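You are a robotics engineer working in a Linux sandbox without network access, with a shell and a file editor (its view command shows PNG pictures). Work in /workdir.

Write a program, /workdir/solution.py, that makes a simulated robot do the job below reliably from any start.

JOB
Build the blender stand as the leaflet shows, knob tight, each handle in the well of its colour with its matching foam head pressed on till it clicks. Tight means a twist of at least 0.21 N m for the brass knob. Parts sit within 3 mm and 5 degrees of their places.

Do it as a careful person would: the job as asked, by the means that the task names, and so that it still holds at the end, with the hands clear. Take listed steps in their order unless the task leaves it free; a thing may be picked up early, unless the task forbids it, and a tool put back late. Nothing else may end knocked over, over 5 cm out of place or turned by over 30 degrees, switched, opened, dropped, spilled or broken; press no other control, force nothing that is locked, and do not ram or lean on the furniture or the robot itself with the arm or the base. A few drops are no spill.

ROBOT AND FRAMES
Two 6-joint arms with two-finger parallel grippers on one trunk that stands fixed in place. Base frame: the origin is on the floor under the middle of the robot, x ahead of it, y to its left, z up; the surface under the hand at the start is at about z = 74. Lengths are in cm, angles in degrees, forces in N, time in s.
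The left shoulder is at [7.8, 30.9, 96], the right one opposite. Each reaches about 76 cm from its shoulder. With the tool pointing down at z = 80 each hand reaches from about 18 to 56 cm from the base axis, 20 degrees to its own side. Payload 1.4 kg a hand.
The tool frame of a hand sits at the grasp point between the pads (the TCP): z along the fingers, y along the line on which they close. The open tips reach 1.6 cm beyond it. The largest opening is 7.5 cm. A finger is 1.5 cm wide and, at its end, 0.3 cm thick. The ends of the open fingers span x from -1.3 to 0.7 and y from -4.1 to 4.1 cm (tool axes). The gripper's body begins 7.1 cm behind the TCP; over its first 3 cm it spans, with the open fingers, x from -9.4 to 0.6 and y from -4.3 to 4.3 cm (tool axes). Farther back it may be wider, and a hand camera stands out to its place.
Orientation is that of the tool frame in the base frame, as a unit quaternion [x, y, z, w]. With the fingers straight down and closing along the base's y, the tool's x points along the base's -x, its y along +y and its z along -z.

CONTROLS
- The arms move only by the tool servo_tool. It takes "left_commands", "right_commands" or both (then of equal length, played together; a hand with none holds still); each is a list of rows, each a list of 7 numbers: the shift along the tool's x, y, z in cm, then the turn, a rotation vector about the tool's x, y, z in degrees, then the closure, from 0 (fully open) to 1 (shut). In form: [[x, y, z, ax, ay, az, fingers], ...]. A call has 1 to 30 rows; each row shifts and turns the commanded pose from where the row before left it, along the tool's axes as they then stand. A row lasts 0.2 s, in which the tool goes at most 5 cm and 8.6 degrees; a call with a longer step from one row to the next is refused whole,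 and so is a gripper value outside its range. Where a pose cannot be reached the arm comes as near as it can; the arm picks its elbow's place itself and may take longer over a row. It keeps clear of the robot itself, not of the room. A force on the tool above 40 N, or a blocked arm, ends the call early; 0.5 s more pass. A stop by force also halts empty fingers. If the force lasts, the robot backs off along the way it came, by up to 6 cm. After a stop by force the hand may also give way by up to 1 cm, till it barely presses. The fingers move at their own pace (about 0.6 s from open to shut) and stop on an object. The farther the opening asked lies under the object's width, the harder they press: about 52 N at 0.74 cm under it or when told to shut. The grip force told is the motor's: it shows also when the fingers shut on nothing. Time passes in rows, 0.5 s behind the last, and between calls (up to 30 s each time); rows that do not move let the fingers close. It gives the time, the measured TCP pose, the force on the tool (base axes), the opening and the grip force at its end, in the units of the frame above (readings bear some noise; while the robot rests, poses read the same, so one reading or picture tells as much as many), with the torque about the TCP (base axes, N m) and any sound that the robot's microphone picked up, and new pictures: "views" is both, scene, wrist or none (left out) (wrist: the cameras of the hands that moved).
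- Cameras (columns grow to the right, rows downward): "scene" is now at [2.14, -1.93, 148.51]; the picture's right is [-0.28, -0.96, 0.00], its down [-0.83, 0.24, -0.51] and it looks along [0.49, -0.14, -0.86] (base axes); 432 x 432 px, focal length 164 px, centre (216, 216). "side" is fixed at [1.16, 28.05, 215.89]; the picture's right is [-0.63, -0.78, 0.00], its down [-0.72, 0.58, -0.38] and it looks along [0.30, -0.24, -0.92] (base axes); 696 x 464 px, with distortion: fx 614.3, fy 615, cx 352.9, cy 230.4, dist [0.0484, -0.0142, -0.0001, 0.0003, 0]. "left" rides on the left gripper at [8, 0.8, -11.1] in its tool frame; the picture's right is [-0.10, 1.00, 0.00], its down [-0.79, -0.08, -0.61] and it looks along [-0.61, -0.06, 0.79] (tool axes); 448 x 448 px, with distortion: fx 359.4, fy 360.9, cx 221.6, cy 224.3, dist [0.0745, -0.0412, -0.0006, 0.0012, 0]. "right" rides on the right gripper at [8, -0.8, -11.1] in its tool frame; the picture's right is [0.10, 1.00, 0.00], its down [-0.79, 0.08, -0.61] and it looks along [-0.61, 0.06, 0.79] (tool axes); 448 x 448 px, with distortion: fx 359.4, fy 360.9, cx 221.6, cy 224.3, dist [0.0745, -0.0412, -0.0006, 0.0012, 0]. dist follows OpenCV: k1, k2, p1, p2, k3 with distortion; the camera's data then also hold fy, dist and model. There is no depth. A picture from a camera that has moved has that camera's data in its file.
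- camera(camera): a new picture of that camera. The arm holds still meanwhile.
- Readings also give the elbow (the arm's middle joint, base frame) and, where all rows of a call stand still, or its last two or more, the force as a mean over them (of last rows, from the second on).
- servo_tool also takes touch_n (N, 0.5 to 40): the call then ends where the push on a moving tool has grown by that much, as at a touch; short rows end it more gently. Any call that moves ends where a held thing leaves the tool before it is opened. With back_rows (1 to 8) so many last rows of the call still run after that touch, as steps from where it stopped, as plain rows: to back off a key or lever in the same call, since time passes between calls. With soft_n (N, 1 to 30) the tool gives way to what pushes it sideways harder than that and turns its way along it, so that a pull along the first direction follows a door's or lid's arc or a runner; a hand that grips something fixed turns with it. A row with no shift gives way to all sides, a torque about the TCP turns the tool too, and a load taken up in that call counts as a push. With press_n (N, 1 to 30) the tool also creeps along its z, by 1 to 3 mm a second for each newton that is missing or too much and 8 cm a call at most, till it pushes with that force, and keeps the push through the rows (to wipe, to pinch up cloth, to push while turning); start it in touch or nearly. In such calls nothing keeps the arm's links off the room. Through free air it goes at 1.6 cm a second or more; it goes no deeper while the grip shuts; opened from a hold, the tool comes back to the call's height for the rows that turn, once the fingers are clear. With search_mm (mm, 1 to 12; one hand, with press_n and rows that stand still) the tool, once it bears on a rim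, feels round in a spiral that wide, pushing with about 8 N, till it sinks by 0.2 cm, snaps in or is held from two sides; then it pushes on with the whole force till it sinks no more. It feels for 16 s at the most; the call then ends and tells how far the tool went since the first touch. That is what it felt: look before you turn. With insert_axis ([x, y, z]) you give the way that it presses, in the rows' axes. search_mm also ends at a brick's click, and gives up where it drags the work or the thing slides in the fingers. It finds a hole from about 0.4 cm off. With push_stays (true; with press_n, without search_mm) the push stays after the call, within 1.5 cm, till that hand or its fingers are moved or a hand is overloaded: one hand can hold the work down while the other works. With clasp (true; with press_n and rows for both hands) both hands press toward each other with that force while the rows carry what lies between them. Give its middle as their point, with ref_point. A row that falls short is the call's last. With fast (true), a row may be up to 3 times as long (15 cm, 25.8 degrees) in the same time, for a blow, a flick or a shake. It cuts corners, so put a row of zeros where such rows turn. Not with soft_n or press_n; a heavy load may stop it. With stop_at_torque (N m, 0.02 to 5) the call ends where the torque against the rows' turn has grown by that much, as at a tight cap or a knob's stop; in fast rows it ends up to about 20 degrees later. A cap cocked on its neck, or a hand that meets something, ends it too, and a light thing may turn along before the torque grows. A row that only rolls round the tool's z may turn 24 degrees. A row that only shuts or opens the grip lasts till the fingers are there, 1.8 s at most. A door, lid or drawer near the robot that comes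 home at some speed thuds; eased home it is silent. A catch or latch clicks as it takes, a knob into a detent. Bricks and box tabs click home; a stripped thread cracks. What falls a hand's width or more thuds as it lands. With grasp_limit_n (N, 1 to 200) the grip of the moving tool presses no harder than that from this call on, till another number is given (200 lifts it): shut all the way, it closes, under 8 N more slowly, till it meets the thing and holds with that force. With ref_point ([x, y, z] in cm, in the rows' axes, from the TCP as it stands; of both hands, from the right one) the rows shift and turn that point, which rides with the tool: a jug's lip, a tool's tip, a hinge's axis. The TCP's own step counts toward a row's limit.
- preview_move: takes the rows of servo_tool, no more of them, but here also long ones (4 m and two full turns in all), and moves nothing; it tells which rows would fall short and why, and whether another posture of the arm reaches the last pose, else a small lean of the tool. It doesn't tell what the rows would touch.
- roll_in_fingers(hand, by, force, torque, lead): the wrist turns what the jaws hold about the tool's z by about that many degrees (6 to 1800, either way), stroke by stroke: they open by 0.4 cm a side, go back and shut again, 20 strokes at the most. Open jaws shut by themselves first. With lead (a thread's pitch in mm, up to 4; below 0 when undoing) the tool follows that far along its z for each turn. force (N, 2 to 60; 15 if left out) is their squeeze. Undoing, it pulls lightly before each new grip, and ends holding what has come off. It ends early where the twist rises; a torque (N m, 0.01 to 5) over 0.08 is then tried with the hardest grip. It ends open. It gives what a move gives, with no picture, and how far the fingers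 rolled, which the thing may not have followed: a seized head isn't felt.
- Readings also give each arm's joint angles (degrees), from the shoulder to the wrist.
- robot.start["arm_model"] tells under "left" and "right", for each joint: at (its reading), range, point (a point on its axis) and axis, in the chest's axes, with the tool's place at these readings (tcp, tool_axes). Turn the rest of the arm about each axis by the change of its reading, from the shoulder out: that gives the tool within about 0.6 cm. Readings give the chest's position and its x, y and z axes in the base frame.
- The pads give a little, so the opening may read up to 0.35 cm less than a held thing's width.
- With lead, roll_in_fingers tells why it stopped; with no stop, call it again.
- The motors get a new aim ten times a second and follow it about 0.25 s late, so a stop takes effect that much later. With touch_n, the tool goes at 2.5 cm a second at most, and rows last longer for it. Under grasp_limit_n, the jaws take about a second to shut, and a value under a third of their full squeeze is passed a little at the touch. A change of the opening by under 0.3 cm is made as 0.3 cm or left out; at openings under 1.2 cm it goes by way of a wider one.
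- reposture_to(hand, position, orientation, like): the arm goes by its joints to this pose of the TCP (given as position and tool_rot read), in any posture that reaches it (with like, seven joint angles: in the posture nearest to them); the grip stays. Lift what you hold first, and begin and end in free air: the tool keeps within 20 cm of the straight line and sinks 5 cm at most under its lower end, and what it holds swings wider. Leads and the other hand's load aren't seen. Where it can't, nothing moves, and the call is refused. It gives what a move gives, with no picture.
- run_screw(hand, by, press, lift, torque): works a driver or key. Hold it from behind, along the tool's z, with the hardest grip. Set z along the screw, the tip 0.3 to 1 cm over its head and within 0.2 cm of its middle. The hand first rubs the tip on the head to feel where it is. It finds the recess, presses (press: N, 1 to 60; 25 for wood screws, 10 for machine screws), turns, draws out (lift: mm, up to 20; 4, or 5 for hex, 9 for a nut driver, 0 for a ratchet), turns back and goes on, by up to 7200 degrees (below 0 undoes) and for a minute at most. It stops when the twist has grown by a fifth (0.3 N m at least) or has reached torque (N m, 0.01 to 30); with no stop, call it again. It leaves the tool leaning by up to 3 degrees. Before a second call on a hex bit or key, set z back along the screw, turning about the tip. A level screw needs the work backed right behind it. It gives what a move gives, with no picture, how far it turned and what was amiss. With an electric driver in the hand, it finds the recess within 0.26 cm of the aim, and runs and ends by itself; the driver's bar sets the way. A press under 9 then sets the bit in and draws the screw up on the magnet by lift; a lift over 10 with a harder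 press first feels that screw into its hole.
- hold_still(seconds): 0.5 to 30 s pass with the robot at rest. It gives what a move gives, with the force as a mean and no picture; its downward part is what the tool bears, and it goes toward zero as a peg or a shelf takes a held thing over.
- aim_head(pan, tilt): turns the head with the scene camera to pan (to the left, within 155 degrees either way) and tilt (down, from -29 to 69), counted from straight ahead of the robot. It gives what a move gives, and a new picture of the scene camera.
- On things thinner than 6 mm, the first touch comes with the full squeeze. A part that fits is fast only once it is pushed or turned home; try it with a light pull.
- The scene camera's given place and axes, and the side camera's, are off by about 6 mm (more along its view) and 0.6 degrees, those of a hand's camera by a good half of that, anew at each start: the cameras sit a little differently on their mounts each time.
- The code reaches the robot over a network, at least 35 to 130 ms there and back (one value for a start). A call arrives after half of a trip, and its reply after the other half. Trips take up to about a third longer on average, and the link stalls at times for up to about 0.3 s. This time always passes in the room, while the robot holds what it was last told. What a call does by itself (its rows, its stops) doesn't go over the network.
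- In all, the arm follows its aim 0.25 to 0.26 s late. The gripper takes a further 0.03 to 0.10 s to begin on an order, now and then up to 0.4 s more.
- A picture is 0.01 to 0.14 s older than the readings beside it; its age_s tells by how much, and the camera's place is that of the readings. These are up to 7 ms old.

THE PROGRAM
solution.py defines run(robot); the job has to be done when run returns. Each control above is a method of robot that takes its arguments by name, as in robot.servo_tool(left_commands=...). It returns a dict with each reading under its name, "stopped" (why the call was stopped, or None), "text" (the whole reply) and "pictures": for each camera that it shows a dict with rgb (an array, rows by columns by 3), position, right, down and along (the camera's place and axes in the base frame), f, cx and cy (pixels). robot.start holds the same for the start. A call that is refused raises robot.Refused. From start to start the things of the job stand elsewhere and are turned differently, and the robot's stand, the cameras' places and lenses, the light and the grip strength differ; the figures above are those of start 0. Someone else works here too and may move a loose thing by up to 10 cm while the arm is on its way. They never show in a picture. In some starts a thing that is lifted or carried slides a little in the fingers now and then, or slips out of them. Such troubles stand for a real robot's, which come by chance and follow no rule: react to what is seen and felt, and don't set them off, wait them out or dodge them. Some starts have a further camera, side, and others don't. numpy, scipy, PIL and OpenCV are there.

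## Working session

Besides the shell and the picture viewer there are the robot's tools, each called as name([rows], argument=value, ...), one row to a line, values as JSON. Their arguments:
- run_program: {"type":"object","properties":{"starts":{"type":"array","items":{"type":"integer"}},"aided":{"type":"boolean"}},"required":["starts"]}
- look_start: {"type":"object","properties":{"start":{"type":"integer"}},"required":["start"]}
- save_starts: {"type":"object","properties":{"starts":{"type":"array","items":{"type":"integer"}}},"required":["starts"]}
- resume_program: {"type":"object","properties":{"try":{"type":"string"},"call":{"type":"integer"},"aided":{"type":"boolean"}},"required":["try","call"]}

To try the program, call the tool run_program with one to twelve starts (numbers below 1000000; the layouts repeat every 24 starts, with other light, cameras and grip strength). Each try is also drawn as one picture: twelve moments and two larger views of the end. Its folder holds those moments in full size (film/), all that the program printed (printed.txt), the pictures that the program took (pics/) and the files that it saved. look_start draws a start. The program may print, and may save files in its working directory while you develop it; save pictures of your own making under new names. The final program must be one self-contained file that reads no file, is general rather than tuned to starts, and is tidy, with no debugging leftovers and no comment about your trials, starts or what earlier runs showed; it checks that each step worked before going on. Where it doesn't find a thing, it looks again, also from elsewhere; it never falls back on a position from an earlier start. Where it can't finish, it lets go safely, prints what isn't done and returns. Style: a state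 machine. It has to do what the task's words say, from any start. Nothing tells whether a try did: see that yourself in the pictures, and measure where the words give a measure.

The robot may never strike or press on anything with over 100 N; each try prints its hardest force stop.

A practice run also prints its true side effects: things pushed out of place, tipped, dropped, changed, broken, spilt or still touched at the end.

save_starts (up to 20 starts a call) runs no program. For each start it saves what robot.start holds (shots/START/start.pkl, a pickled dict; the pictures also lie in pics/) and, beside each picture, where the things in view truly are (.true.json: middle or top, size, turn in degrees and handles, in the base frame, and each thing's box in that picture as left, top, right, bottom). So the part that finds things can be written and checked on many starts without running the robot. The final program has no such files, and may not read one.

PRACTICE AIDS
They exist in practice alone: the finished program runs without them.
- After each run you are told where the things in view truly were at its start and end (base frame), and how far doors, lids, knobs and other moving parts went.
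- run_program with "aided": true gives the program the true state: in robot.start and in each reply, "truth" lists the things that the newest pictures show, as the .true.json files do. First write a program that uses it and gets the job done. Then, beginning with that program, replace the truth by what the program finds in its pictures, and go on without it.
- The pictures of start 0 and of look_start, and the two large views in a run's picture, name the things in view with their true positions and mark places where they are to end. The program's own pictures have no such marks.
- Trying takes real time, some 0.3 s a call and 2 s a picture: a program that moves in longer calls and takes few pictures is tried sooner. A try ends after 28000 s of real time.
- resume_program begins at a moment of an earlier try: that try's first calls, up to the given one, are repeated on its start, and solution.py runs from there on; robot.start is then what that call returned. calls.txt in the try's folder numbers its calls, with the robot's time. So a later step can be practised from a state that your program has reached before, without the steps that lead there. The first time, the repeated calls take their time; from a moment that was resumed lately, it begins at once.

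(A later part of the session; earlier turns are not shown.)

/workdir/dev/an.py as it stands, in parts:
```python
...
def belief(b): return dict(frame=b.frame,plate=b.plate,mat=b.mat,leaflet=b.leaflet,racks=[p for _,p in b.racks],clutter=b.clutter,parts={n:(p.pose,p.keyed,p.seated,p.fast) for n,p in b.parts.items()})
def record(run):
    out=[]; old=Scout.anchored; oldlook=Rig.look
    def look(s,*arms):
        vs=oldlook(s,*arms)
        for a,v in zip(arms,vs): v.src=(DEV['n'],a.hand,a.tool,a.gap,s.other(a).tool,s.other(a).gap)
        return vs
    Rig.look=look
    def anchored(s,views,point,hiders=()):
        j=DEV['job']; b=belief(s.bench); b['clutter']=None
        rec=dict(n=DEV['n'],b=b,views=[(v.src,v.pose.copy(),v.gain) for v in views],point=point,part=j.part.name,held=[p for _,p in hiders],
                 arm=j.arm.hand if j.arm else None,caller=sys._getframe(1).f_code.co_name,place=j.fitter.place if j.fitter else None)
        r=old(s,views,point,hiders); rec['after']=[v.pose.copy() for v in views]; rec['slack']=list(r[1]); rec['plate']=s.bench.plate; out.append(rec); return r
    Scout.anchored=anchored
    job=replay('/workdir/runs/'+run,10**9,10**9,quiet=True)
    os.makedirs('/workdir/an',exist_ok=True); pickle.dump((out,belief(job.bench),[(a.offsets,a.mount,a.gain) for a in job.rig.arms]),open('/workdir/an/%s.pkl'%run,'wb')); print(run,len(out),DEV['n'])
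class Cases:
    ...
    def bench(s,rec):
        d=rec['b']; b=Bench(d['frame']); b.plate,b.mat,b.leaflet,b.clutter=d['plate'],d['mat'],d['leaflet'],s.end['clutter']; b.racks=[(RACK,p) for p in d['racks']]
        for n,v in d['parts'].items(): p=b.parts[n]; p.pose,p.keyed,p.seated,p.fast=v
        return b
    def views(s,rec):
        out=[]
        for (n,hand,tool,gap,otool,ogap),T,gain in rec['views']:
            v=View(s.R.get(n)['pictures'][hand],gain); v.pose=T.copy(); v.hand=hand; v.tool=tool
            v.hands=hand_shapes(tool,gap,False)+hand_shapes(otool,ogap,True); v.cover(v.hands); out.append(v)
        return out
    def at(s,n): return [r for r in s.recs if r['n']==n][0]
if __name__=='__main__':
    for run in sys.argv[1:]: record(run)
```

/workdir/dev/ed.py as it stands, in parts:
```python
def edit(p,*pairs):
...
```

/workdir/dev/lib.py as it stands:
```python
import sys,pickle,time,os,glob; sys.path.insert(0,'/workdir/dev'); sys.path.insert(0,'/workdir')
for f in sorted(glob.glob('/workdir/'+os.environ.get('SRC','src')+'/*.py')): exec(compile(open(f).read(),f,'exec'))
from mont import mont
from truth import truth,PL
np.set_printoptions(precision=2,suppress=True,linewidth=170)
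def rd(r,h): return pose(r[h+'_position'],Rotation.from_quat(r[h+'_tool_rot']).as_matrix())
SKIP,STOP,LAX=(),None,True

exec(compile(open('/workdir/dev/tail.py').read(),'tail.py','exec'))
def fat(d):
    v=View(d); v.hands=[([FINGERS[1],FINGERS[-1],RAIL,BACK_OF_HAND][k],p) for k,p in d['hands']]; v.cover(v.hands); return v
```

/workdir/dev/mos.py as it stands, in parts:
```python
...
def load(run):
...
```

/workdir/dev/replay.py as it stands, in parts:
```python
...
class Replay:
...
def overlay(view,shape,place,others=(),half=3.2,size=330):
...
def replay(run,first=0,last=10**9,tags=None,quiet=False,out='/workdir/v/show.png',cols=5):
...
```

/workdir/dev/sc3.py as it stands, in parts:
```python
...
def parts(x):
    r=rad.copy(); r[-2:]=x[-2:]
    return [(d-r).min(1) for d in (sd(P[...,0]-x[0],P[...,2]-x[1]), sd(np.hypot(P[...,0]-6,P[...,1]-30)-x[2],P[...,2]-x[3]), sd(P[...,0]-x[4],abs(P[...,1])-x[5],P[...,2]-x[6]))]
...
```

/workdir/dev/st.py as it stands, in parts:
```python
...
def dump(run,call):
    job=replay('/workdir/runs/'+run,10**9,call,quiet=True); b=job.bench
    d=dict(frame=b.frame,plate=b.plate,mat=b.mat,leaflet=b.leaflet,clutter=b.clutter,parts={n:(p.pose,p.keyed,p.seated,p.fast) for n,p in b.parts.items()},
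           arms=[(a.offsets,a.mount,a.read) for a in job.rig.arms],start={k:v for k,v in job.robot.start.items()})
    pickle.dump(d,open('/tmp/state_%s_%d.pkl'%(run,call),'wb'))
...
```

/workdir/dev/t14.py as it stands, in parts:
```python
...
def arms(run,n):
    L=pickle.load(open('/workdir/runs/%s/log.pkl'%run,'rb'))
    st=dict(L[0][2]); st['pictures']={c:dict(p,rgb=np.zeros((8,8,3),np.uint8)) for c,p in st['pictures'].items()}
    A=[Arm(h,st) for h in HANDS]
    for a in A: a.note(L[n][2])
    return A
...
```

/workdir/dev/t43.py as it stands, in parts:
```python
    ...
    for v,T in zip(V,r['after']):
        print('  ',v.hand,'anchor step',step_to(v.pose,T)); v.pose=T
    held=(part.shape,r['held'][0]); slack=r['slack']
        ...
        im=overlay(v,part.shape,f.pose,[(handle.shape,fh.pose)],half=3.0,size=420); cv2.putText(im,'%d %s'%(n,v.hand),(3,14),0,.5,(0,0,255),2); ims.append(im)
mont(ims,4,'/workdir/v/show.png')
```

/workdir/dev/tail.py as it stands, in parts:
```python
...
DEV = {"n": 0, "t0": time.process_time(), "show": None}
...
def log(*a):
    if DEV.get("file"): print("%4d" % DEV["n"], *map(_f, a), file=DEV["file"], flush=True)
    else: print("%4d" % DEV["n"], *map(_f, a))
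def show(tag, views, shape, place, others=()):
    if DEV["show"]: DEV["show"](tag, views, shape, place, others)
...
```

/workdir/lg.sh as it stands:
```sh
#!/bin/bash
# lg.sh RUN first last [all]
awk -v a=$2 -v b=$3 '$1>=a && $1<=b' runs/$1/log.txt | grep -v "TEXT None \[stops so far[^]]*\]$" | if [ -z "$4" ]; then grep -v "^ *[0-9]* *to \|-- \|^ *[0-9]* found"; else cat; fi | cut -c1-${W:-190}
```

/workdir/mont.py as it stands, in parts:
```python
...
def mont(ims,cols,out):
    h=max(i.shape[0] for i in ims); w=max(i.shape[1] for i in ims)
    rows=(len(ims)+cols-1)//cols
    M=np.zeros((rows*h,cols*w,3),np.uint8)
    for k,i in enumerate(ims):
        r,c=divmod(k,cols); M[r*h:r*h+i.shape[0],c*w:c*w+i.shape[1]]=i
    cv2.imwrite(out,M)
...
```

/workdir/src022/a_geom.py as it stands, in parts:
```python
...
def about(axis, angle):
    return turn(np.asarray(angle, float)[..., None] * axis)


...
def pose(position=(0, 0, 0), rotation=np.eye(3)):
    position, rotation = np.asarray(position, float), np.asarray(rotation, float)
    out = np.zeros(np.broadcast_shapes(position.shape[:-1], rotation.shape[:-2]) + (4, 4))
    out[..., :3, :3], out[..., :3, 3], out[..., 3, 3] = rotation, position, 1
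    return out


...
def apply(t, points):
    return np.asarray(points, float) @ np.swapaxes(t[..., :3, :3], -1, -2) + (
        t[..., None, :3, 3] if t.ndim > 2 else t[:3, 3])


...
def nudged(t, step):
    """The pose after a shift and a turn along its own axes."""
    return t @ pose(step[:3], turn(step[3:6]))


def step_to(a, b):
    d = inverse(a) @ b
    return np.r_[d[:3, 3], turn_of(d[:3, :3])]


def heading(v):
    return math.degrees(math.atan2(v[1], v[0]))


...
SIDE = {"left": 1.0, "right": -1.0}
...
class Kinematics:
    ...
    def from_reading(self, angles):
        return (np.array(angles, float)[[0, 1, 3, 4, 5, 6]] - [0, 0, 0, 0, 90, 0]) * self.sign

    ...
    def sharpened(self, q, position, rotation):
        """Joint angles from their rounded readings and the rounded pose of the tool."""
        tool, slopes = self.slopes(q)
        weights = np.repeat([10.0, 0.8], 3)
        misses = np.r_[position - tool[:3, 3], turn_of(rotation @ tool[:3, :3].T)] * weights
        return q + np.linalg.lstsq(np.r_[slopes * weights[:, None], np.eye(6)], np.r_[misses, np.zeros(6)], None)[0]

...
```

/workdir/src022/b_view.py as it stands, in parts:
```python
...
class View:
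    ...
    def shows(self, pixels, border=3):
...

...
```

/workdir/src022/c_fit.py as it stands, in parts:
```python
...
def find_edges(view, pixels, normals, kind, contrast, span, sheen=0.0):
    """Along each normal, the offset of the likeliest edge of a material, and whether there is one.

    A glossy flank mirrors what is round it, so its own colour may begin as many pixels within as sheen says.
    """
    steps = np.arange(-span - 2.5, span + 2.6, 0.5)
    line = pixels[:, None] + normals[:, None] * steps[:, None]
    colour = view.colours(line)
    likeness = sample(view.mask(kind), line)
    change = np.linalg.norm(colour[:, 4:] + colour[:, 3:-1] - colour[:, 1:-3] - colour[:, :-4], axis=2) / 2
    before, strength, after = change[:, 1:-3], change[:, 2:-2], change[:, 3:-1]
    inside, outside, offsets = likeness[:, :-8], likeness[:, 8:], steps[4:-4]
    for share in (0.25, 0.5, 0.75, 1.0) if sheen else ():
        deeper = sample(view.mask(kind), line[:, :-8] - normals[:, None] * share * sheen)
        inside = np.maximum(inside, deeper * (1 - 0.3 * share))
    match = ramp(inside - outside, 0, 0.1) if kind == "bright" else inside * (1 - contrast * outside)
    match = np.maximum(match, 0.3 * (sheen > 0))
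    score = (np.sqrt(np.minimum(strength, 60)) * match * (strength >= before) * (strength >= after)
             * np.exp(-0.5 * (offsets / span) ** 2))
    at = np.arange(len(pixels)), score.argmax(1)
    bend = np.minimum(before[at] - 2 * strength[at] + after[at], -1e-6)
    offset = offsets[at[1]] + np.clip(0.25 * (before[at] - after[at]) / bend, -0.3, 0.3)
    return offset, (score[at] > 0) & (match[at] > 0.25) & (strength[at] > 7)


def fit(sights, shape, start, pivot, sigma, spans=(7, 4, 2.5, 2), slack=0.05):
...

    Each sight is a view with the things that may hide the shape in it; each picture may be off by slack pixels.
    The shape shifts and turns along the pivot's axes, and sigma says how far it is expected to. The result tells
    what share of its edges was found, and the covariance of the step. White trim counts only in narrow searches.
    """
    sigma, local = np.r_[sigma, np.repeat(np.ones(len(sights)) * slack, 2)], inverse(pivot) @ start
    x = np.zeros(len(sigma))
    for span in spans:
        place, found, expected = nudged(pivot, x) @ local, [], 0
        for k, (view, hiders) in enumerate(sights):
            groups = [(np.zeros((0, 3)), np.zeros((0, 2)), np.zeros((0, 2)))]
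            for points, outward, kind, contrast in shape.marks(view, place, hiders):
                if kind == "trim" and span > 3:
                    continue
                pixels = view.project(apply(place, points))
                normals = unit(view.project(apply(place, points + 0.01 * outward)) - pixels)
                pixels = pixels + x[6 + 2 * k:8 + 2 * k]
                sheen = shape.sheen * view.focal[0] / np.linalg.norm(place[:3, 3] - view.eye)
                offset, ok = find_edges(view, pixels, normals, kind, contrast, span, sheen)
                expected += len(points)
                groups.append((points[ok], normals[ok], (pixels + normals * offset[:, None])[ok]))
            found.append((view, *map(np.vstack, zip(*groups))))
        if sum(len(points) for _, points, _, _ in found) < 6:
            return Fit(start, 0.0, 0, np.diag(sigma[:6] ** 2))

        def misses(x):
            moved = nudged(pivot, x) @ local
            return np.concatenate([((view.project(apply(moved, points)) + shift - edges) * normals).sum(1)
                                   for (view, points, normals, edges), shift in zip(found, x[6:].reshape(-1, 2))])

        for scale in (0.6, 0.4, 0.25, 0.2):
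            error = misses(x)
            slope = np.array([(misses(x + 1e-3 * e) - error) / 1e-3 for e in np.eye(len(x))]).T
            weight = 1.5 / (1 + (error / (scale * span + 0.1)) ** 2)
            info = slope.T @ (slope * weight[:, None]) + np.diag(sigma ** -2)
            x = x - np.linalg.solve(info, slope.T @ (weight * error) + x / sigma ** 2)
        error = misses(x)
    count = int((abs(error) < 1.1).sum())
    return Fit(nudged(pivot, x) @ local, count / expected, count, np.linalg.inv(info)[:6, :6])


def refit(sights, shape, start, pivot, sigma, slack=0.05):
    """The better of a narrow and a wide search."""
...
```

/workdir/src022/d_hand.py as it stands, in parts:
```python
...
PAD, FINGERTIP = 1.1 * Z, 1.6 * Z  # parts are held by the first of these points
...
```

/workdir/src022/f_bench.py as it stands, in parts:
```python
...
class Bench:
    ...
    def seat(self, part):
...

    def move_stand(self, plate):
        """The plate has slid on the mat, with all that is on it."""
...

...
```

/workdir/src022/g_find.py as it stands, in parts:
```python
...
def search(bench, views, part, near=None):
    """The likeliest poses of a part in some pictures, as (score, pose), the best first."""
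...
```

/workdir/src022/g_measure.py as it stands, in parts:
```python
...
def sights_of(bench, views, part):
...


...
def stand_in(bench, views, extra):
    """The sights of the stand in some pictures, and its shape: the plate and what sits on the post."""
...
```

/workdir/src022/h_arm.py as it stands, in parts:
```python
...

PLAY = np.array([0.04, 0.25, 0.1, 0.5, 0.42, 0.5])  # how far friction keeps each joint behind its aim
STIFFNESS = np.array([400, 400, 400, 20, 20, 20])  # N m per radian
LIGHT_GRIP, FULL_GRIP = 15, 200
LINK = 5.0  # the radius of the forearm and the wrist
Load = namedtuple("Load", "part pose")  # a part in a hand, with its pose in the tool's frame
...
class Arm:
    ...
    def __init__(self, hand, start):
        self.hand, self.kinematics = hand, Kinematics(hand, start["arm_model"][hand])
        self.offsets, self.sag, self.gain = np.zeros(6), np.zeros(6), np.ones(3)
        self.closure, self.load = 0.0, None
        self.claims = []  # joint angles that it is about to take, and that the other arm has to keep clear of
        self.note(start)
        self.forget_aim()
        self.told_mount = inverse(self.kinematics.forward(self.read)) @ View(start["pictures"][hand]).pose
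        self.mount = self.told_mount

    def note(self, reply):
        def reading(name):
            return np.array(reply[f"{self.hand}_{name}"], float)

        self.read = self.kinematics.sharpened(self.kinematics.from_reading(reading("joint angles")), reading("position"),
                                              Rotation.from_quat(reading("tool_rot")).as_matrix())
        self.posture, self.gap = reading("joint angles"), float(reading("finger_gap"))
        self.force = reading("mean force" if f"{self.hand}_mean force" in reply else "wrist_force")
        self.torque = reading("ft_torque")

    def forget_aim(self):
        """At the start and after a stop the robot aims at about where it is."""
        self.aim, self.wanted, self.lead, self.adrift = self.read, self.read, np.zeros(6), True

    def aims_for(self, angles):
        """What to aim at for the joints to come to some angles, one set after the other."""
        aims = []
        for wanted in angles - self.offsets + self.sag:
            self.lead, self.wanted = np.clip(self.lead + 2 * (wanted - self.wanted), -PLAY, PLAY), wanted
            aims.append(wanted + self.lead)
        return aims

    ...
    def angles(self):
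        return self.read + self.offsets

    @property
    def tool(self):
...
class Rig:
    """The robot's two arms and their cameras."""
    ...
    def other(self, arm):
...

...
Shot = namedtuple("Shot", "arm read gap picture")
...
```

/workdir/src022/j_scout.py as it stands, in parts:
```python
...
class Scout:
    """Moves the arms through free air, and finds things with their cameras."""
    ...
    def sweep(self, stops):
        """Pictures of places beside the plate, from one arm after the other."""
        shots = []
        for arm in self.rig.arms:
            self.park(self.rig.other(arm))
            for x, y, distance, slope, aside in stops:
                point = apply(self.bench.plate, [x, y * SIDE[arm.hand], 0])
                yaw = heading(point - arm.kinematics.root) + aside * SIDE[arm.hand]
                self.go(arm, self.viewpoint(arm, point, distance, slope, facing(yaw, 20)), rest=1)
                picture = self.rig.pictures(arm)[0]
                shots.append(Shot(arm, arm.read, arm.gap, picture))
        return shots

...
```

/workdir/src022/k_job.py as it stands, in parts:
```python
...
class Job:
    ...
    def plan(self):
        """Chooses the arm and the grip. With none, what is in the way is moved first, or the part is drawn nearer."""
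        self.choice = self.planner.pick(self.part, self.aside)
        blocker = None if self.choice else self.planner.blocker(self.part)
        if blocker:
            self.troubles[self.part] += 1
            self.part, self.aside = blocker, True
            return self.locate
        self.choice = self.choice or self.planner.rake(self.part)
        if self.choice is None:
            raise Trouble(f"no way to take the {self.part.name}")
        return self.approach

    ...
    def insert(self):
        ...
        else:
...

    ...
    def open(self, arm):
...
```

```bash
cd /workdir/dev && while [ ! -f ../an/022_start81.pkl ]; do sleep 10; done; cat > t49.py <<'EOF'
"""t49.py RUN n...: held part and stand, zoomed"""
from an import *
C=Cases(sys.argv[1]); ims=[]
for n in map(int,sys.argv[2:]):
    r=C.at(n); b=C.bench(r); V=C.views(r); b.move_stand(r['plate']); part=b.parts[r['part']]
    for v,T in zip(V,r['after']):
        print('  ',v.hand,'anchor step',step_to(v.pose,T)); v.pose=T
    held=(part.shape,r['held'][0]); slack=r['slack']
    tool=V[0].tool; pads=tool@pose(PAD)
    f=refit(sights_of(b,V,part),part.shape,r['held'][0],pads,[0.3,0.3,0.3,3,4,3],slack)
    R=about(Z,-heading(r['place'][:3,3]-[6,30*SIDE[r['arm']],0]))
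    print(n,'foot - place (ahead,left,up)',R@(f.pose[:3,3]-r['place'][:3,3]),'axis',R@f.pose[:3,2]*57,'sd',np.sqrt(np.diag(f.spread)),f.share,f.count)
    stand=stand_in(b,V,[held])[1]
    for v in V:
        im=overlay(v,part.shape,f.pose,[(stand,b.plate)],half=4.0,size=560); cv2.putText(im,'%d %s'%(n,v.hand),(3,14),0,.5,(0,0,255),2); ims.append(im)
mont(ims,2 if len(ims)<5 else 4,'/workdir/v/show.png')
EOF
python3 t49.py 022_start81 257 292
```

```text
   left anchor step [-0.07 -0.11 -0.13 -0.31  0.15  0.16]
   right anchor step [ 0.04 -0.26  0.05 -0.55  0.23  0.01]
257 foot - place (ahead,left,up) [-0.08 -0.05  2.49] axis [-0.51 -0.52 57.  ] sd [0.02 0.01 0.03 1.44 0.32 2.43] 0.8679245283018868 92
   left anchor step [-0.13 -0.16 -0.08 -0.31  0.1   0.21]
   right anchor step [ 0.01 -0.27  0.07 -0.49  0.29  0.05]
292 foot - place (ahead,left,up) [0.01 0.07 1.99] axis [-0.07 -0.11 57.  ] sd [0.02 0.02 0.03 1.79 0.29 2.31] 0.9142857142857143 96
```

View /workdir/v/show.png

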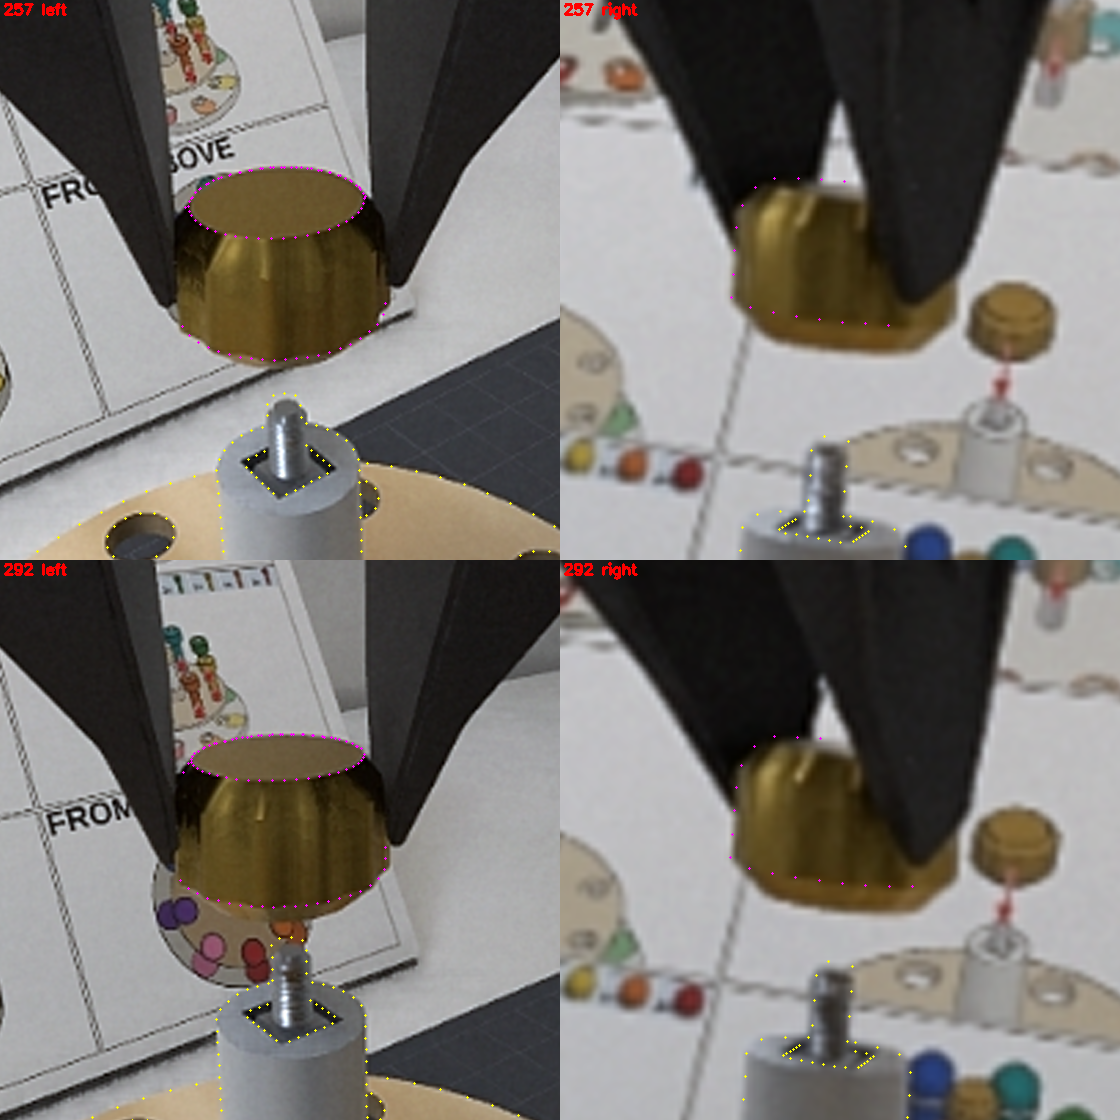

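```bash
cd /workdir/dev && cat > t50.py <<'EOF'
import numpy as np
rng=np.random.default_rng(0); N=20000
def sim(bm,gain,share=0.3,noise=0.055,steps=3,closed=False):
    b=rng.normal(0.11,0.02,N).clip(0.03); read=np.zeros(N); true=np.zeros(N); lag=np.zeros(N); lead=np.zeros(N); wanted=np.zeros(N); sag=np.zeros(N); goal=np.zeros(N); load=np.zeros(N); errs=[]
    for k in range(6):
        goal=goal+rng.normal(0,0.15,N); load=true-(read-lag)+rng.normal(0,0.03,N)
        for s in range(steps):
            w=goal-load+sag
            if closed: lead=np.clip(lag+gain*(goal-load-(read-lag)),-0.04-bm,0.04+bm)
            else: lead=np.clip(lead+gain*(w-wanted),-0.04-bm,0.04+bm)
            wanted=w; a=w+lead+rng.normal(0,noise,N)
            new=np.clip(read,a-0.04,a+0.04); lag=np.clip(lag+new-read,-bm,bm); read=new; true=np.clip(true,read-b,read+b)
            sag=sag+share*(goal-load-(read-lag))
            if k>2: errs.append((s,true-goal))
    return [round(float(np.std([e for s,e in errs if s==j])),3) for j in range(steps)]
print('now',sim(0,2))
for g in (2,4,6,10,20): print(g,sim(0.11,g),sim(0.11,g,0.15),sim(0.11,g,closed=True),sim(0.11,g,0.15,closed=True))
EOF
python3 t50.py
```

```text
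now [0.094, 0.084, 0.081]
2 [0.074, 0.073, 0.073] [0.073, 0.073, 0.075] [0.066, 0.062, 0.059] [0.064, 0.06, 0.057]
4 [0.07, 0.071, 0.067] [0.069, 0.072, 0.073] [0.065, 0.06, 0.057] [0.064, 0.058, 0.055]
6 [0.069, 0.067, 0.063] [0.068, 0.07, 0.069] [0.066, 0.06, 0.057] [0.064, 0.058, 0.055]
10 [0.068, 0.062, 0.06] [0.067, 0.067, 0.064] [0.066, 0.061, 0.058] [0.065, 0.059, 0.057]
20 [0.067, 0.061, 0.059] [0.066, 0.061, 0.058] [0.067, 0.062, 0.06] [0.065, 0.06, 0.058]
```

```bash
cd /workdir && for r in runs/022_*; do echo -n "${r: -2} "; grep "check disc" $r/log.txt | awk '{for(i=1;i<=NF;i++) if($i=="yaw") printf "disc yaw %s ", $(i+1)}'; python3 - $r <<'EOF'
import re,sys,numpy as np
H={};A={}
for l in open(sys.argv[1]+'/log.txt'):
    m=re.search(r'check (\w+) (head|handle) \[([^\]]*)\] slope (\S+).*share (\S+)',l)
    if m and float(m.group(5))>0.45: (H if m.group(2)=='head' else A)[m.group(1)]=np.array([float(x) for x in m.group(3).split()])
print('handles',' '.join('%.2f'%np.hypot(*v[:2]) for v in A.values()),'| heads',' '.join('%.2f'%np.hypot(*v[:2]) for v in H.values()))
EOF
done; cat dev/t42.py
```

```text
77 disc yaw -0.30 handles 0.06 0.06 0.08 0.05 0.05 0.09 0.08 0.10 | heads 0.12 0.11 0.06 0.09 0.07 0.08 0.08 0.08
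78 disc yaw -0.17 handles 0.08 0.04 0.08 0.05 0.06 0.10 0.03 0.09 | heads 0.09 0.07 0.08 0.05 0.11 0.02 0.07 0.06
79 disc yaw -0.04 handles 0.11 0.09 0.03 0.07 0.01 0.11 0.01 0.10 | heads 0.09 0.09 0.06 0.07 0.03 0.08 0.04 0.07
80 disc yaw 0.29 handles 0.28 0.02 0.18 0.04 0.15 0.05 0.06 0.07 | heads 0.37 0.06 0.17 0.07 0.07 0.12 0.07
81 disc yaw -0.50 handles 0.34 0.02 0.06 0.04 0.04 0.08 0.08 0.07 | heads 0.10 0.05 0.06 0.07 0.12 0.11 0.07 0.12
85 disc yaw -2.75 handles 0.31 0.34 0.36 0.34 0.35 0.16 0.13 0.17 | heads 0.19 0.21 0.28 0.18 0.58
87 disc yaw 0.22 handles 0.10 0.06 0.13 0.01 0.05 0.09 0.07 0.06 | heads 0.09 0.02 0.03 0.04 0.04 0.04 0.08 0.04
90 disc yaw 0.23 handles 0.07 0.13 0.04 0.17 0.07 0.04 0.09 0.16 | heads 0.08 0.05 0.10 0.06 0.16 0.03 0.10 0.11
91 disc yaw -0.14 handles 0.09 0.02 0.08 0.04 0.06 0.00 0.13 0.09 | heads 0.12 0.11 0.08 0.05 0.04 0.06 0.03 0.02
92 disc yaw -0.42 handles 0.09 0.02 0.09 0.08 0.05 0.04 0.03 0.04 | heads 0.04 0.04 0.05 0.09 0.08 0.05 0.01 0.03
93 disc yaw 0.23 handles 0.08 0.13 0.09 0.04 0.08 0.08 0.13 0.09 | heads 0.12 0.08 0.05 0.12 0.03 0.06 0.05 0.13
95 disc yaw 0.62 handles 0.14 0.09 0.16 0.08 0.06 0.06 0.21 0.07 | heads 0.06 0.09 0.04 0.04 0.10 0.07 0.13 0.07
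from an import *
for f in sorted(glob.glob('/workdir/an/*.pkl')):
    recs,end,cal=pickle.load(open(f,'rb')); out=[]; last=None
    for r in recs:
        d=r['b']; p=d['parts']['disc']
        if p[2] and r['part']!=last:
            out.append('%s %.1f/%.1f'%(''.join(w[0:2] for w in r['part'].split()),heading(d['plate'][:3,0]),wrap(heading(p[0][:3,0])-heading(d['plate'][:3,0]),90))); last=r['part']
    print(f[-11:-4],' '.join(out))
```

```bash
cd /workdir/dev && cat > an2.py <<'EOF'
"""an2.py RUN...: the belief at each inspect / hover / heft look -> an/RUN.l.pkl"""
from an import *
def record2(run):
    out=[]; oldlook=Rig.look; oldins=Scout.inspect; cur=[None]
    def base(kind):
        j=DEV['job']; b=belief(j.bench); b['clutter']=None
        return dict(kind=kind,n=DEV['n'],b=b,views=[],part=j.part.name if j.part else None)
    def look(s,*arms):
        vs=oldlook(s,*arms); who=sys._getframe(1).f_code.co_name; j=DEV['job']
        srcs=[((DEV['n'],a.hand,a.tool,a.gap,s.other(a).tool,s.other(a).gap),v.pose.copy(),v.gain) for a,v in zip(arms,vs)]
        if who in ('approach','heft'):
            r=base(who); r['views']=srcs; r['load']=arms[0].load.pose if arms[0].load else None; out.append(r)
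        elif cur[0] is not None: cur[0]['views']+=srcs
        return vs
    def inspect(s,part,rough):
        r=cur[0]=base('inspect'); r['part']=part.name; r['rough']=rough
        try: r['result']=oldins(s,part,rough)
        finally: cur[0]=None
        r['n']=DEV['n']; out.append(r); return r['result']
    Rig.look=look; Scout.inspect=inspect
    job=replay('/workdir/runs/'+run,10**9,10**9,quiet=True)
    Rig.look=oldlook; Scout.inspect=oldins
    pickle.dump((out,belief(job.bench),[(a.offsets,a.mount,a.gain) for a in job.rig.arms]),open('/workdir/an/%s.l.pkl'%run,'wb')); print(run,len(out),DEV['n'],flush=True)
class Looks(Cases):
    def __init__(s,run):
        s.run=run; s.recs,s.end,s.cal=pickle.load(open('/workdir/an/%s.l.pkl'%run,'rb')); s.R=Replay('/workdir/runs/'+run)
if __name__=='__main__':
    for run in sys.argv[1:]: record2(run)
EOF
(SRC=src022 nohup sh -c 'for s in 95 90 80 85 92 93 78 79 77 81 87 91; do python3 an2.py 022_start$s; done' > /tmp/an3.txt 2>&1 &)
cd /workdir && W=200 ./lg.sh 022_start95 715 860 | grep -v "press\|PECK" | head -50
```

```text
 718 inspect orange handle [27.84 15.51 75.39] slope 20.54 yaw 0.02 share 0.67 80 like 0.68 [43.14 39.79 8.38 20.54 105.79] [0.74 1.00 0.95 1.35 0.98]
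 718 pick right cost 0.16 angles [73.64 40.34 88.78 23.80 15.77 -13.89] tilt 31.04
 722 hover [0.30 -0.38 0.67] share 0.54 56
 728 grasp: miss [-0.01 0.06 -0.04 -0.20 -0.11 -0.24] gap 2.70 of 2.50 force [-0.58 0.44 4.17] moved [-0.04 -0.03 0.06 0.17 -0.28 0.08] sag [0.21 0.46 -0.71 0.19 0.10 0.25]
 730   slid? [0.15 1.45 -0.23 8.79 -0.33 -0.27] 0.40 37 was 0.51 52
 730   slid? [-0.09 -0.02 -0.07 -1.70 1.35 -0.15] 0.51 52 was 0.51 52
 730 held [-0.09 -0.06 0.01 -0.99 1.05 0.05] share 0.51 52 gap 2.70
 730 put True [41.04 -12.43 76.15] slope 0.00 angles [26.94 22.67 110.53 25.45 0.43 -1.91] tilt 21.36
 731 observer -85.29 [-15.88 20.69 6.99]
 736   slid? [0.05 0.71 -0.73 5.37 -0.69 -0.10] 0.39 56 was 0.50 70
 736   slid? [0.05 0.62 0.07 5.15 -1.17 0.17] 0.52 73 was 0.50 70
 736   sight: change [-0.09 0.61 0.04 5.07 -0.52 0.44] share 0.50 70 at [-0.05 0.77 5.87 5.17 -0.36 0.39] [0.10 0.10]
 741   slid? [-0.08 0.00 -0.06 -0.30 1.99 -0.41] 0.46 69 was 0.53 80
 741   slid? [-0.04 0.05 -1.18 0.04 0.05 0.06] 0.50 64 was 0.53 80
 741   sight: change [-0.08 0.05 -0.04 0.24 1.66 -0.64] share 0.53 80 at [-0.09 -0.05 4.85 0.19 1.50 -0.53] [0.10 0.10]
 749   slid? [-0.11 -0.55 -0.16 -4.49 0.87 -0.42] 0.62 95 was 0.59 91
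 749   slid? [-0.12 -0.55 -0.16 -4.43 0.94 -0.38] 0.59 91 was 0.59 91
 749   sight: change [-0.12 -0.55 -0.16 -4.42 0.97 -0.30] share 0.59 91 at [-0.12 -0.55 5.02 -4.32 0.87 -0.27] [0.10 0.10]
 760   slid? [-0.18 -1.20 0.03 -9.40 1.02 -0.44] 0.51 82 was 0.62 98
 760   slid? [-0.21 -1.27 -0.53 -9.12 1.79 -0.48] 0.39 63 was 0.62 98
 760   sight: change [-0.19 -1.17 0.28 -9.44 2.05 -0.44] share 0.62 98 at [-0.15 -1.03 5.60 -9.49 1.89 -0.40] [0.10 0.10]
 771   slid? [-0.10 -1.09 -0.23 -8.83 -0.28 -0.66] 0.58 98 was 0.50 82
 771   slid? [-0.11 -1.05 -0.33 -8.21 0.09 -0.64] 0.46 79 was 0.50 82
 771   sight: change [-0.12 -0.94 0.12 -7.51 0.92 -1.07] share 0.50 82 at [-0.20 -1.24 5.46 -7.62 0.86 -0.74] [0.10 0.10]
 783   slid? [-0.16 -1.89 0.06 -16.29 -0.04 -0.48] 0.50 89 was 0.43 70
 783   slid? [-0.15 -1.91 -0.10 -15.80 -0.43 -0.88] 0.39 72 was 0.43 70
 783   sight: change [-0.02 0.09 0.01 0.98 -0.03 0.16] share 0.43 70 at [-0.14 0.17 5.25 1.19 0.16 0.38] [0.10 0.10]
 806 check orange handle [-0.07 0.08 0.21] slope 5.34 yaw 39.98 share 0.37 48 sz 0.02 [0.10 0.10]
 809   stand moved [0.25 -0.18 -0.00 0.00 0.00 -0.82] 0.96 223
 809 check orange handle [-0.12 0.25 0.25] slope 3.11 yaw 40.15 share 0.44 24 sz 0.08 [0.10]
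 812   stand moved [-0.07 0.24 0.00 -0.00 0.00 1.19] 0.90 99
 812 check orange handle [0.04 0.03 0.12] slope 0.20 yaw 40.00 share 0.32 12 sz 0.08 [0.10]
 812 PRINT Trouble: the orange handle isn't in its place.
 817 inspect orange handle [45.33 -11.69 80.71] slope 123.04 yaw -127.82 share 0.58 28 like 0.58 [1.34 27.11 0.01 24.24 123.04] [0.43 0.72 0.44 0.81 1.16]
 821 inspect orange handle [46.16 -12.62 79.50] slope 109.17 yaw -112.43 share 0.59 35 like 0.53 [6.26 20.51 6.69 49.24 109.17] [0.46 0.71 0.47 0.61 1.13]
 825 inspect orange handle [38.31 -15.37 77.24] slope 37.64 yaw -6.04 share 0.43 53 like 0.30 [0.01 24.00 0.00 37.64 105.19] [0.41 0.61 0.54 0.73 0.43]
 831 seek 0.80 [30.33 -15.26 75.54] 81.84
 835 inspect orange handle [30.03 -15.19 75.69] slope 84.22 yaw 20.83 share 0.96 123 like 0.93 [84.22 84.24 2.03] [1.89 1.89 0.68]
 835 pick left cost 10.07 angles [-62.98 44.90 89.70 30.92 -3.02 4.92] tilt 14.78
 839 hover [0.12 0.08 0.07] share 0.93 64
 845 grasp: miss [0.08 0.05 0.06 0.11 0.15 -0.02] gap 2.40 of 2.50 force [-2.89 6.03 2.98] moved [-0.01 -0.05 0.01 -0.07 0.08 0.06] sag [-0.13 -0.08 0.17 -0.27 -0.32 0.13]
 847 held [-0.20 -0.08 0.08 -0.06 1.18 -0.44] share 0.83 62 gap 2.40
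 847 put True [41.25 -12.40 76.15] slope 0.00 angles [-69.40 69.06 66.73 27.64 -68.67 106.53] tilt 69.59
 849 observer 78.47 [3.19 -24.26 11.41]
 853   stand moved [-0.45 -0.21 -0.00 0.00 0.00 -0.62] 0.81 294
 853   sight: change [0.04 -0.02 -0.41 -0.68 -1.03 -0.34] share 0.86 110 at [-0.27 0.46 5.28 -0.82 -0.75 0.18] [0.10 0.10]
 856   sight: change [-0.23 0.23 -0.03 -0.10 -0.06 -0.06] share 0.87 123 at [-0.24 0.19 4.81 -0.35 -0.42 0.01] [0.10 0.10]
```

```bash
cd /workdir && python3 - <<'EOF'
import sys; sys.path.insert(0,'/workdir/dev'); from ed import edit
edit('c_fit.py',
'''    match = np.maximum(match, 0.3 * (sheen > 0))
''','''    match = np.maximum(match, 0.3 * (sheen > 0) * (inside.max(1, keepdims=True) > 0.25))
''')
edit('h_arm.py',
'''PLAY = np.array([0.04, 0.25, 0.1, 0.5, 0.42, 0.5])  # how far friction keeps each joint behind its aim
''','''PLAY = np.array([0.04, 0.25, 0.1, 0.5, 0.42, 0.5])  # how far friction keeps each joint behind its aim
BACKLASH = np.array([0.11, 0, 0, 0, 0, 0])  # how far a link trails its motor; the arm's weight takes it up but in the yaw
TAKE_UP = np.array([10, 2, 2, 2, 2, 2])  # how briskly the aim takes up both when a joint turns back
''',
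'''        self.claims = []  # joint angles that it is about to take, and that the other arm has to keep clear of
        self.note(start)
''','''        self.claims = []  # joint angles that it is about to take, and that the other arm has to keep clear of
        self.read, self.lag = np.zeros(6), np.zeros(6)
        self.note(start)
''',
'''        self.read = self.kinematics.sharpened(self.kinematics.from_reading(reading("joint angles")), reading("position"),
                                              Rotation.from_quat(reading("tool_rot")).as_matrix())
''','''        read = self.kinematics.sharpened(self.kinematics.from_reading(reading("joint angles")), reading("position"),
                                         Rotation.from_quat(reading("tool_rot")).as_matrix())
        self.read, self.lag = read, np.clip(self.lag + read - self.read, -BACKLASH, BACKLASH)
''',
'''self.aim, self.wanted, self.lead, self.adrift = self.read, self.read, np.zeros(6), True''',
'''self.aim, self.wanted, self.lead, self.adrift = self.read, self.read - self.lag, self.lag, True''',
'''            self.lead, self.wanted = np.clip(self.lead + 2 * (wanted - self.wanted), -PLAY, PLAY), wanted
''','''            self.lead = np.clip(self.lead + TAKE_UP * (wanted - self.wanted), -PLAY - BACKLASH, PLAY + BACKLASH)
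            self.wanted = wanted
''',
'''        return self.read + self.offsets

''','''        return self.read - self.lag + self.offsets

''')
edit('j_scout.py','Shot(arm, arm.read, arm.gap, picture)','Shot(arm, arm.read - arm.lag, arm.gap, picture)')
EOF
cat > dev/t51.py <<'EOF'
"""share of handle/knob fits in sight and check cases, true and absent"""
from an import *
for run in sys.argv[1:]:
    C=Cases(run); a=[];c=[];e=[]
    for r in C.recs:
        if r['part'].split()[-1] not in ('handle','knob'): continue
        b=C.bench(r); V=C.views(r); b.move_stand(r['plate']); part=b.parts[r['part']]
        for v,T in zip(V,r['after']): v.pose=T
        if r['caller']=='sight':
            f=refit(sights_of(b,V,part),part.known_shape,r['held'][0],V[0].tool@pose(PAD),[0.3,0.3,0.3,3,4,3],r['slack']); a.append(f.share)
        elif r['caller']=='check' and part.pose is not None:
            def go(p,T): return refit(sights_of(b,V,p),p.shape,T,pose(apply(T,p.grip*Z)),[.15,.15,.3,1.5,1.5,2],r['slack']).share
            c.append(go(part,part.pose))
            other=[p for p in b.parts.values() if p.kind=='handle' and not p.seated and p is not part]
            if other: e.append(go(other[0],b.seat(other[0])))
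    for name,x in (('sight',a),('check',c),('absent',e)): print(run[-2:],name,' '.join('%2d'%min(99,100*s) for s in x))
EOF
cd dev; SRC=src022 python3 t51.py 022_start95 022_start80 022_start85; python3 t51.py 022_start95 022_start80 022_start85
```

```text
95 sight 93 92 87 86 84 83 88 88 82 81 87 86 86 89 49 54 62 56 47 44 85 87 86 86
95 check 79 86 93 91 83 85 87 36 84 76
95 absent  0 42 27 37 28 39 31 40 41
80 sight 70 58 91 94 89 84 85 88 88 89 92 89 90 93 88 93 83 84
80 check 76 90 80 88 83 95 84 83 76
80 absent 32 18 17 35 16 19 16 25
85 sight 82 82 84 86 81 81 80 75 83 74 88 81 80 72 71 85 86 87 87 82 76 78 78 77 83 88 90 92 84 82
85 check 88 84 83 79 82 80 80 88 85 89 83
85 absent 22 43 34 36 34 22 26 34 27 27
95 sight 93 92 61 57 70 67 87 85 66 61 85 86 78 76 38 51 48 41 39 24 81 77 84 87
95 check 79 71 80 85 67 81 79  8 84 78
95 absent  0  0  0  0 13  0 10 10  0
80 sight 70 58 92 94 88 84 82 79 80 75 90 89 88 86 87 90 82 81
80 check 76 84 80 71 72 93 75 83 73
80 absent  0  0  0  0  5  0  6  9
85 sight 82 82 56 55 55 79 66 63 72 61 59 59 76 64 64 68 63 83 81 74 55 48 58 74 79 81 84 79 85 83
85 check 88 75 71 58 64 74 79 62 81 80 82
85 absent  0  0  0  0  0  0  0  0  4  8
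```

```bash
cd /workdir && python3 - <<'EOF'
import sys; sys.path.insert(0,'/workdir/dev'); from ed import edit
edit('c_fit.py',
'''    match = np.maximum(match, 0.3 * (sheen > 0) * (inside.max(1, keepdims=True) > 0.25))
''','''    match = np.maximum(match, 0.3 * (sheen > 0))
''',
'''    """Along each normal, the offset of the likeliest edge of a material, and whether there is one.

    A glossy flank mirrors what is round it, so its own colour may begin as many pixels within as sheen says.
''','''    """Along each normal the offset of a material's likeliest edge, whether there is one, and whether the material shows.

    A glossy flank mirrors what is round it, so its own colour may begin as many pixels within as sheen says, or lack.
''',
'''    return offset, (score[at] > 0) & (match[at] > 0.25) & (strength[at] > 7)
''','''    return offset, (score[at] > 0) & (match[at] > 0.25) & (strength[at] > 7), (inside.max(1) > 0.25) | (sheen == 0)
''',
'''        place, found, expected = nudged(pivot, x) @ local, [], 0
''','''        place, found, expected, coloured = nudged(pivot, x) @ local, [], 0, []
''',
'''                offset, ok = find_edges(view, pixels, normals, kind, contrast, span, sheen)
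                expected += len(points)
''','''                offset, ok, shows = find_edges(view, pixels, normals, kind, contrast, span, sheen)
                expected += len(points)
                coloured += list(shows[ok])
''',
'''    count = int((abs(error) < 1.1).sum())
''','''    count = int(min((abs(error) < 1.1).sum(), 2 * (abs(error[coloured]) < 1.1).sum()))
''')
EOF
cd dev; python3 t51.py 022_start95 022_start80 022_start85; cat /tmp/an3.txt
```

```text
95 sight 93 92 87 86 84 83 88 88 82 81 87 86 86 89 49 54 62 56 47 44 85 87 86 86
95 check 79 86 93 91 83 85 87 16 84 76
95 absent  0 15  8  7 27 19 25 19 22
80 sight 70 58 91 94 89 84 85 88 88 89 92 89 90 93 88 93 83 84
80 check 76 90 80 88 83 95 84 83 76
80 absent  0  0  1  5 11  2  9 16
85 sight 82 82 84 86 81 81 80 75 83 74 88 81 80 72 71 85 86 87 87 82 76 78 78 77 83 88 90 92 84 82
85 check 88 84 83 79 82 80 80 88 85 89 83
85 absent 10 23 18  8  5  6  6 14 19 10
```

```bash
cd /workdir && python3 - <<'EOF'
import re,glob,collections,numpy as np
D=collections.defaultdict(list)
for r in sorted(glob.glob('runs/022_*'))+sorted(glob.glob('runs/021_*')):
    cur=None
    for l in open(r+'/log.txt'):
        m=re.search(r'-- (\w+) (.+)',l)
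        if m: cur=m.group(2).split()[-1]
        m=re.search(r'^ *(\d+) +(held|sight:|hover|check|handle) .*?(?:share|\]) (\d\.\d\d) (\d+)',l)
        if m: D[m.group(2),cur].append((float(m.group(3)),int(m.group(4)),r[5:8]+r[-2:]+'@'+m.group(1)))
for k in sorted(D):
    v=sorted(D[k]); c=sorted(D[k],key=lambda x:x[1])
    print(k,len(v),'med %.2f'%np.median([x[0] for x in v]),' '.join('%.2f/%d(%s)'%x for x in v[:6]),'| counts',[x[1] for x in c[:8]])
EOF
```

```text
('check', 'disc') 14 med 0.92 0.84/158(02291@189) 0.86/173(02290@314) 0.86/202(02293@159) 0.88/161(02279@186) 0.88/205(02295@170) 0.89/199(02285@159) | counts [152, 158, 161, 163, 169, 170, 173, 175]
('check', 'handle') 110 med 0.84 0.32/12(02295@812) 0.37/48(02295@806) 0.44/24(02295@809) 0.71/10(02285@586) 0.73/97(02279@909) 0.75/15(02285@544) | counts [10, 12, 15, 24, 24, 31, 34, 35]
('check', 'head') 199 med 0.87 0.45/18(02280@1417) 0.46/17(02280@1382) 0.49/17(02280@1350) 0.56/20(02280@1414) 0.65/94(02287@1271) 0.68/98(02292@1208) | counts [16, 17, 17, 18, 20, 23, 24, 27]
('check', 'knob') 12 med 0.80 0.72/75(02280@537) 0.73/78(02278@509) 0.74/74(02295@416) 0.75/77(02279@519) 0.76/80(02287@553) 0.79/84(02293@510) | counts [74, 75, 77, 78, 80, 81, 84, 84]
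('check', 'sleeve') 14 med 0.96 0.90/88(02292@205) 0.90/111(02164@276) 0.91/103(02291@254) 0.92/98(02293@205) 0.95/90(02277@209) 0.95/107(02280@206) | counts [88, 90, 94, 98, 99, 102, 103, 107]
('check', 'spacer') 18 med 1.00 0.00/0(02277@109) 0.00/0(02278@109) 0.00/0(02279@109) 0.00/0(02280@109) 0.89/8(02295@109) 0.96/26(02279@112) | counts [0, 0, 0, 0, 6, 8, 9, 12]
('handle', 'head') 254 med 0.85 0.44/36(02295@1223) 0.64/7(02280@985) 0.65/49(02285@990) 0.67/68(02290@1583) 0.69/36(02285@1139) 0.74/64(02292@1067) | counts [7, 22, 23, 23, 23, 23, 29, 34]
('held', 'disc') 14 med 0.93 0.85/153(02277@127) 0.89/162(02295@125) 0.90/167(02285@126) 0.92/171(02279@150) 0.92/172(02291@156) 0.92/181(02162@123) | counts [130, 153, 155, 162, 166, 167, 171, 172]
('held', 'handle') 107 med 0.85 0.51/52(02295@730) 0.57/54(02277@445) 0.57/58(02290@739) 0.60/64(02290@731) 0.67/60(02285@429) 0.69/60(02285@771) | counts [52, 54, 58, 58, 58, 60, 60, 62]
('held', 'head') 114 med 0.89 0.66/35(02292@1101) 0.70/35(02280@1122) 0.71/63(02277@881) 0.72/38(02280@1040) 0.72/41(02287@1251) 0.73/37(02280@1184) | counts [12, 27, 28, 31, 35, 35, 37, 38]
('held', 'knob') 15 med 0.94 0.73/66(02287@260) 0.87/76(02279@249) 0.90/77(02285@232) 0.92/78(02293@221) 0.92/82(02290@388) 0.93/78(02295@232) | counts [32, 66, 76, 77, 78, 78, 80, 81]
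('held', 'sleeve') 17 med 0.96 0.84/37(02280@177) 0.88/61(02278@175) 0.89/41(02164@244) 0.90/60(02293@176) 0.91/61(02295@186) 0.93/39(02162@205) | counts [35, 37, 39, 41, 43, 44, 45, 48]
('held', 'spacer') 15 med 0.93 0.60/43(02164@136) 0.76/58(02162@70) 0.88/63(02287@70) 0.89/47(02278@70) 0.92/45(02280@70) 0.92/66(02293@70) | counts [43, 45, 47, 58, 63, 66, 68, 68]
('hover', 'disc') 15 med 1.00 0.97/139(02280@119) 0.98/134(02164@184) 0.99/147(02278@119) 1.00/152(02292@116) 1.00/154(02287@116) 1.00/157(02281@117) | counts [134, 139, 147, 152, 154, 157, 162, 163]
('hover', 'handle') 115 med 0.87 0.49/35(02278@519) 0.49/39(02291@509) 0.54/46(02277@437) 0.54/56(02295@722) 0.58/49(02290@723) 0.62/56(02278@684) | counts [35, 39, 46, 49, 49, 51, 52, 56]
('hover', 'head') 116 med 0.86 0.00/0(02280@1011) 0.60/44(02293@1288) 0.65/53(02290@1388) 0.65/80(02280@1385) 0.66/61(02278@1355) 0.67/52(02293@1257) | counts [0, 44, 51, 52, 53, 55, 55, 56]
('hover', 'knob') 15 med 0.90 0.81/84(02285@224) 0.84/66(02292@213) 0.84/87(02295@224) 0.85/91(02293@213) 0.86/77(02287@252) 0.88/92(02281@244) | counts [66, 69, 74, 77, 84, 87, 87, 91]
('hover', 'sleeve') 17 med 0.99 0.83/58(02162@197) 0.96/86(02162@292) 0.96/96(02291@197) 0.97/60(02162@233) 0.97/86(02292@165) 0.97/90(02295@178) | counts [57, 58, 60, 62, 67, 81, 86, 86]
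('hover', 'spacer') 15 med 0.94 0.73/72(02162@62) 0.74/73(02164@128) 0.82/81(02291@92) 0.89/89(02277@63) 0.90/82(02293@62) 0.92/83(02291@62) | counts [72, 73, 81, 82, 83, 83, 86, 88]
('sight:', 'disc') 30 med 0.88 0.81/254(02290@290) 0.81/293(02291@166) 0.84/263(02285@131) 0.85/266(02291@161) 0.85/337(02287@128) 0.86/241(02277@133) | counts [218, 241, 243, 249, 253, 254, 256, 263]
('sight:', 'handle') 222 med 0.86 0.43/70(02295@783) 0.50/70(02295@736) 0.50/82(02295@771) 0.53/80(02295@741) 0.59/91(02295@749) 0.60/85(02290@737) | counts [52, 58, 60, 62, 62, 68, 68, 70]
('sight:', 'head') 252 med 0.80 0.56/55(02292@950) 0.57/51(02292@973) 0.61/56(02295@983) 0.62/55(02292@1155) 0.63/51(02287@1021) 0.63/57(02287@1255) | counts [27, 36, 37, 43, 43, 47, 50, 51]
('sight:', 'knob') 33 med 0.88 0.59/54(02280@232) 0.70/69(02280@228) 0.76/79(02278@239) 0.83/90(02285@237) 0.83/90(02287@300) 0.83/93(02287@296) | counts [54, 69, 79, 88, 89, 90, 90, 90]
('sight:', 'sleeve') 32 med 0.93 0.87/66(02287@193) 0.88/64(02280@183) 0.89/77(02281@185) 0.90/71(02290@346) 0.90/72(02290@351) 0.90/81(02291@235) | counts [64, 66, 71, 71, 72, 72, 73, 76]
('sight:', 'spacer') 28 med 0.92 0.83/85(02285@81) 0.83/86(02285@76) 0.83/87(02162@75) 0.83/99(02162@79) 0.84/89(02292@81) 0.85/87(02164@142) | counts [73, 75, 77, 79, 85, 86, 87, 87]
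```

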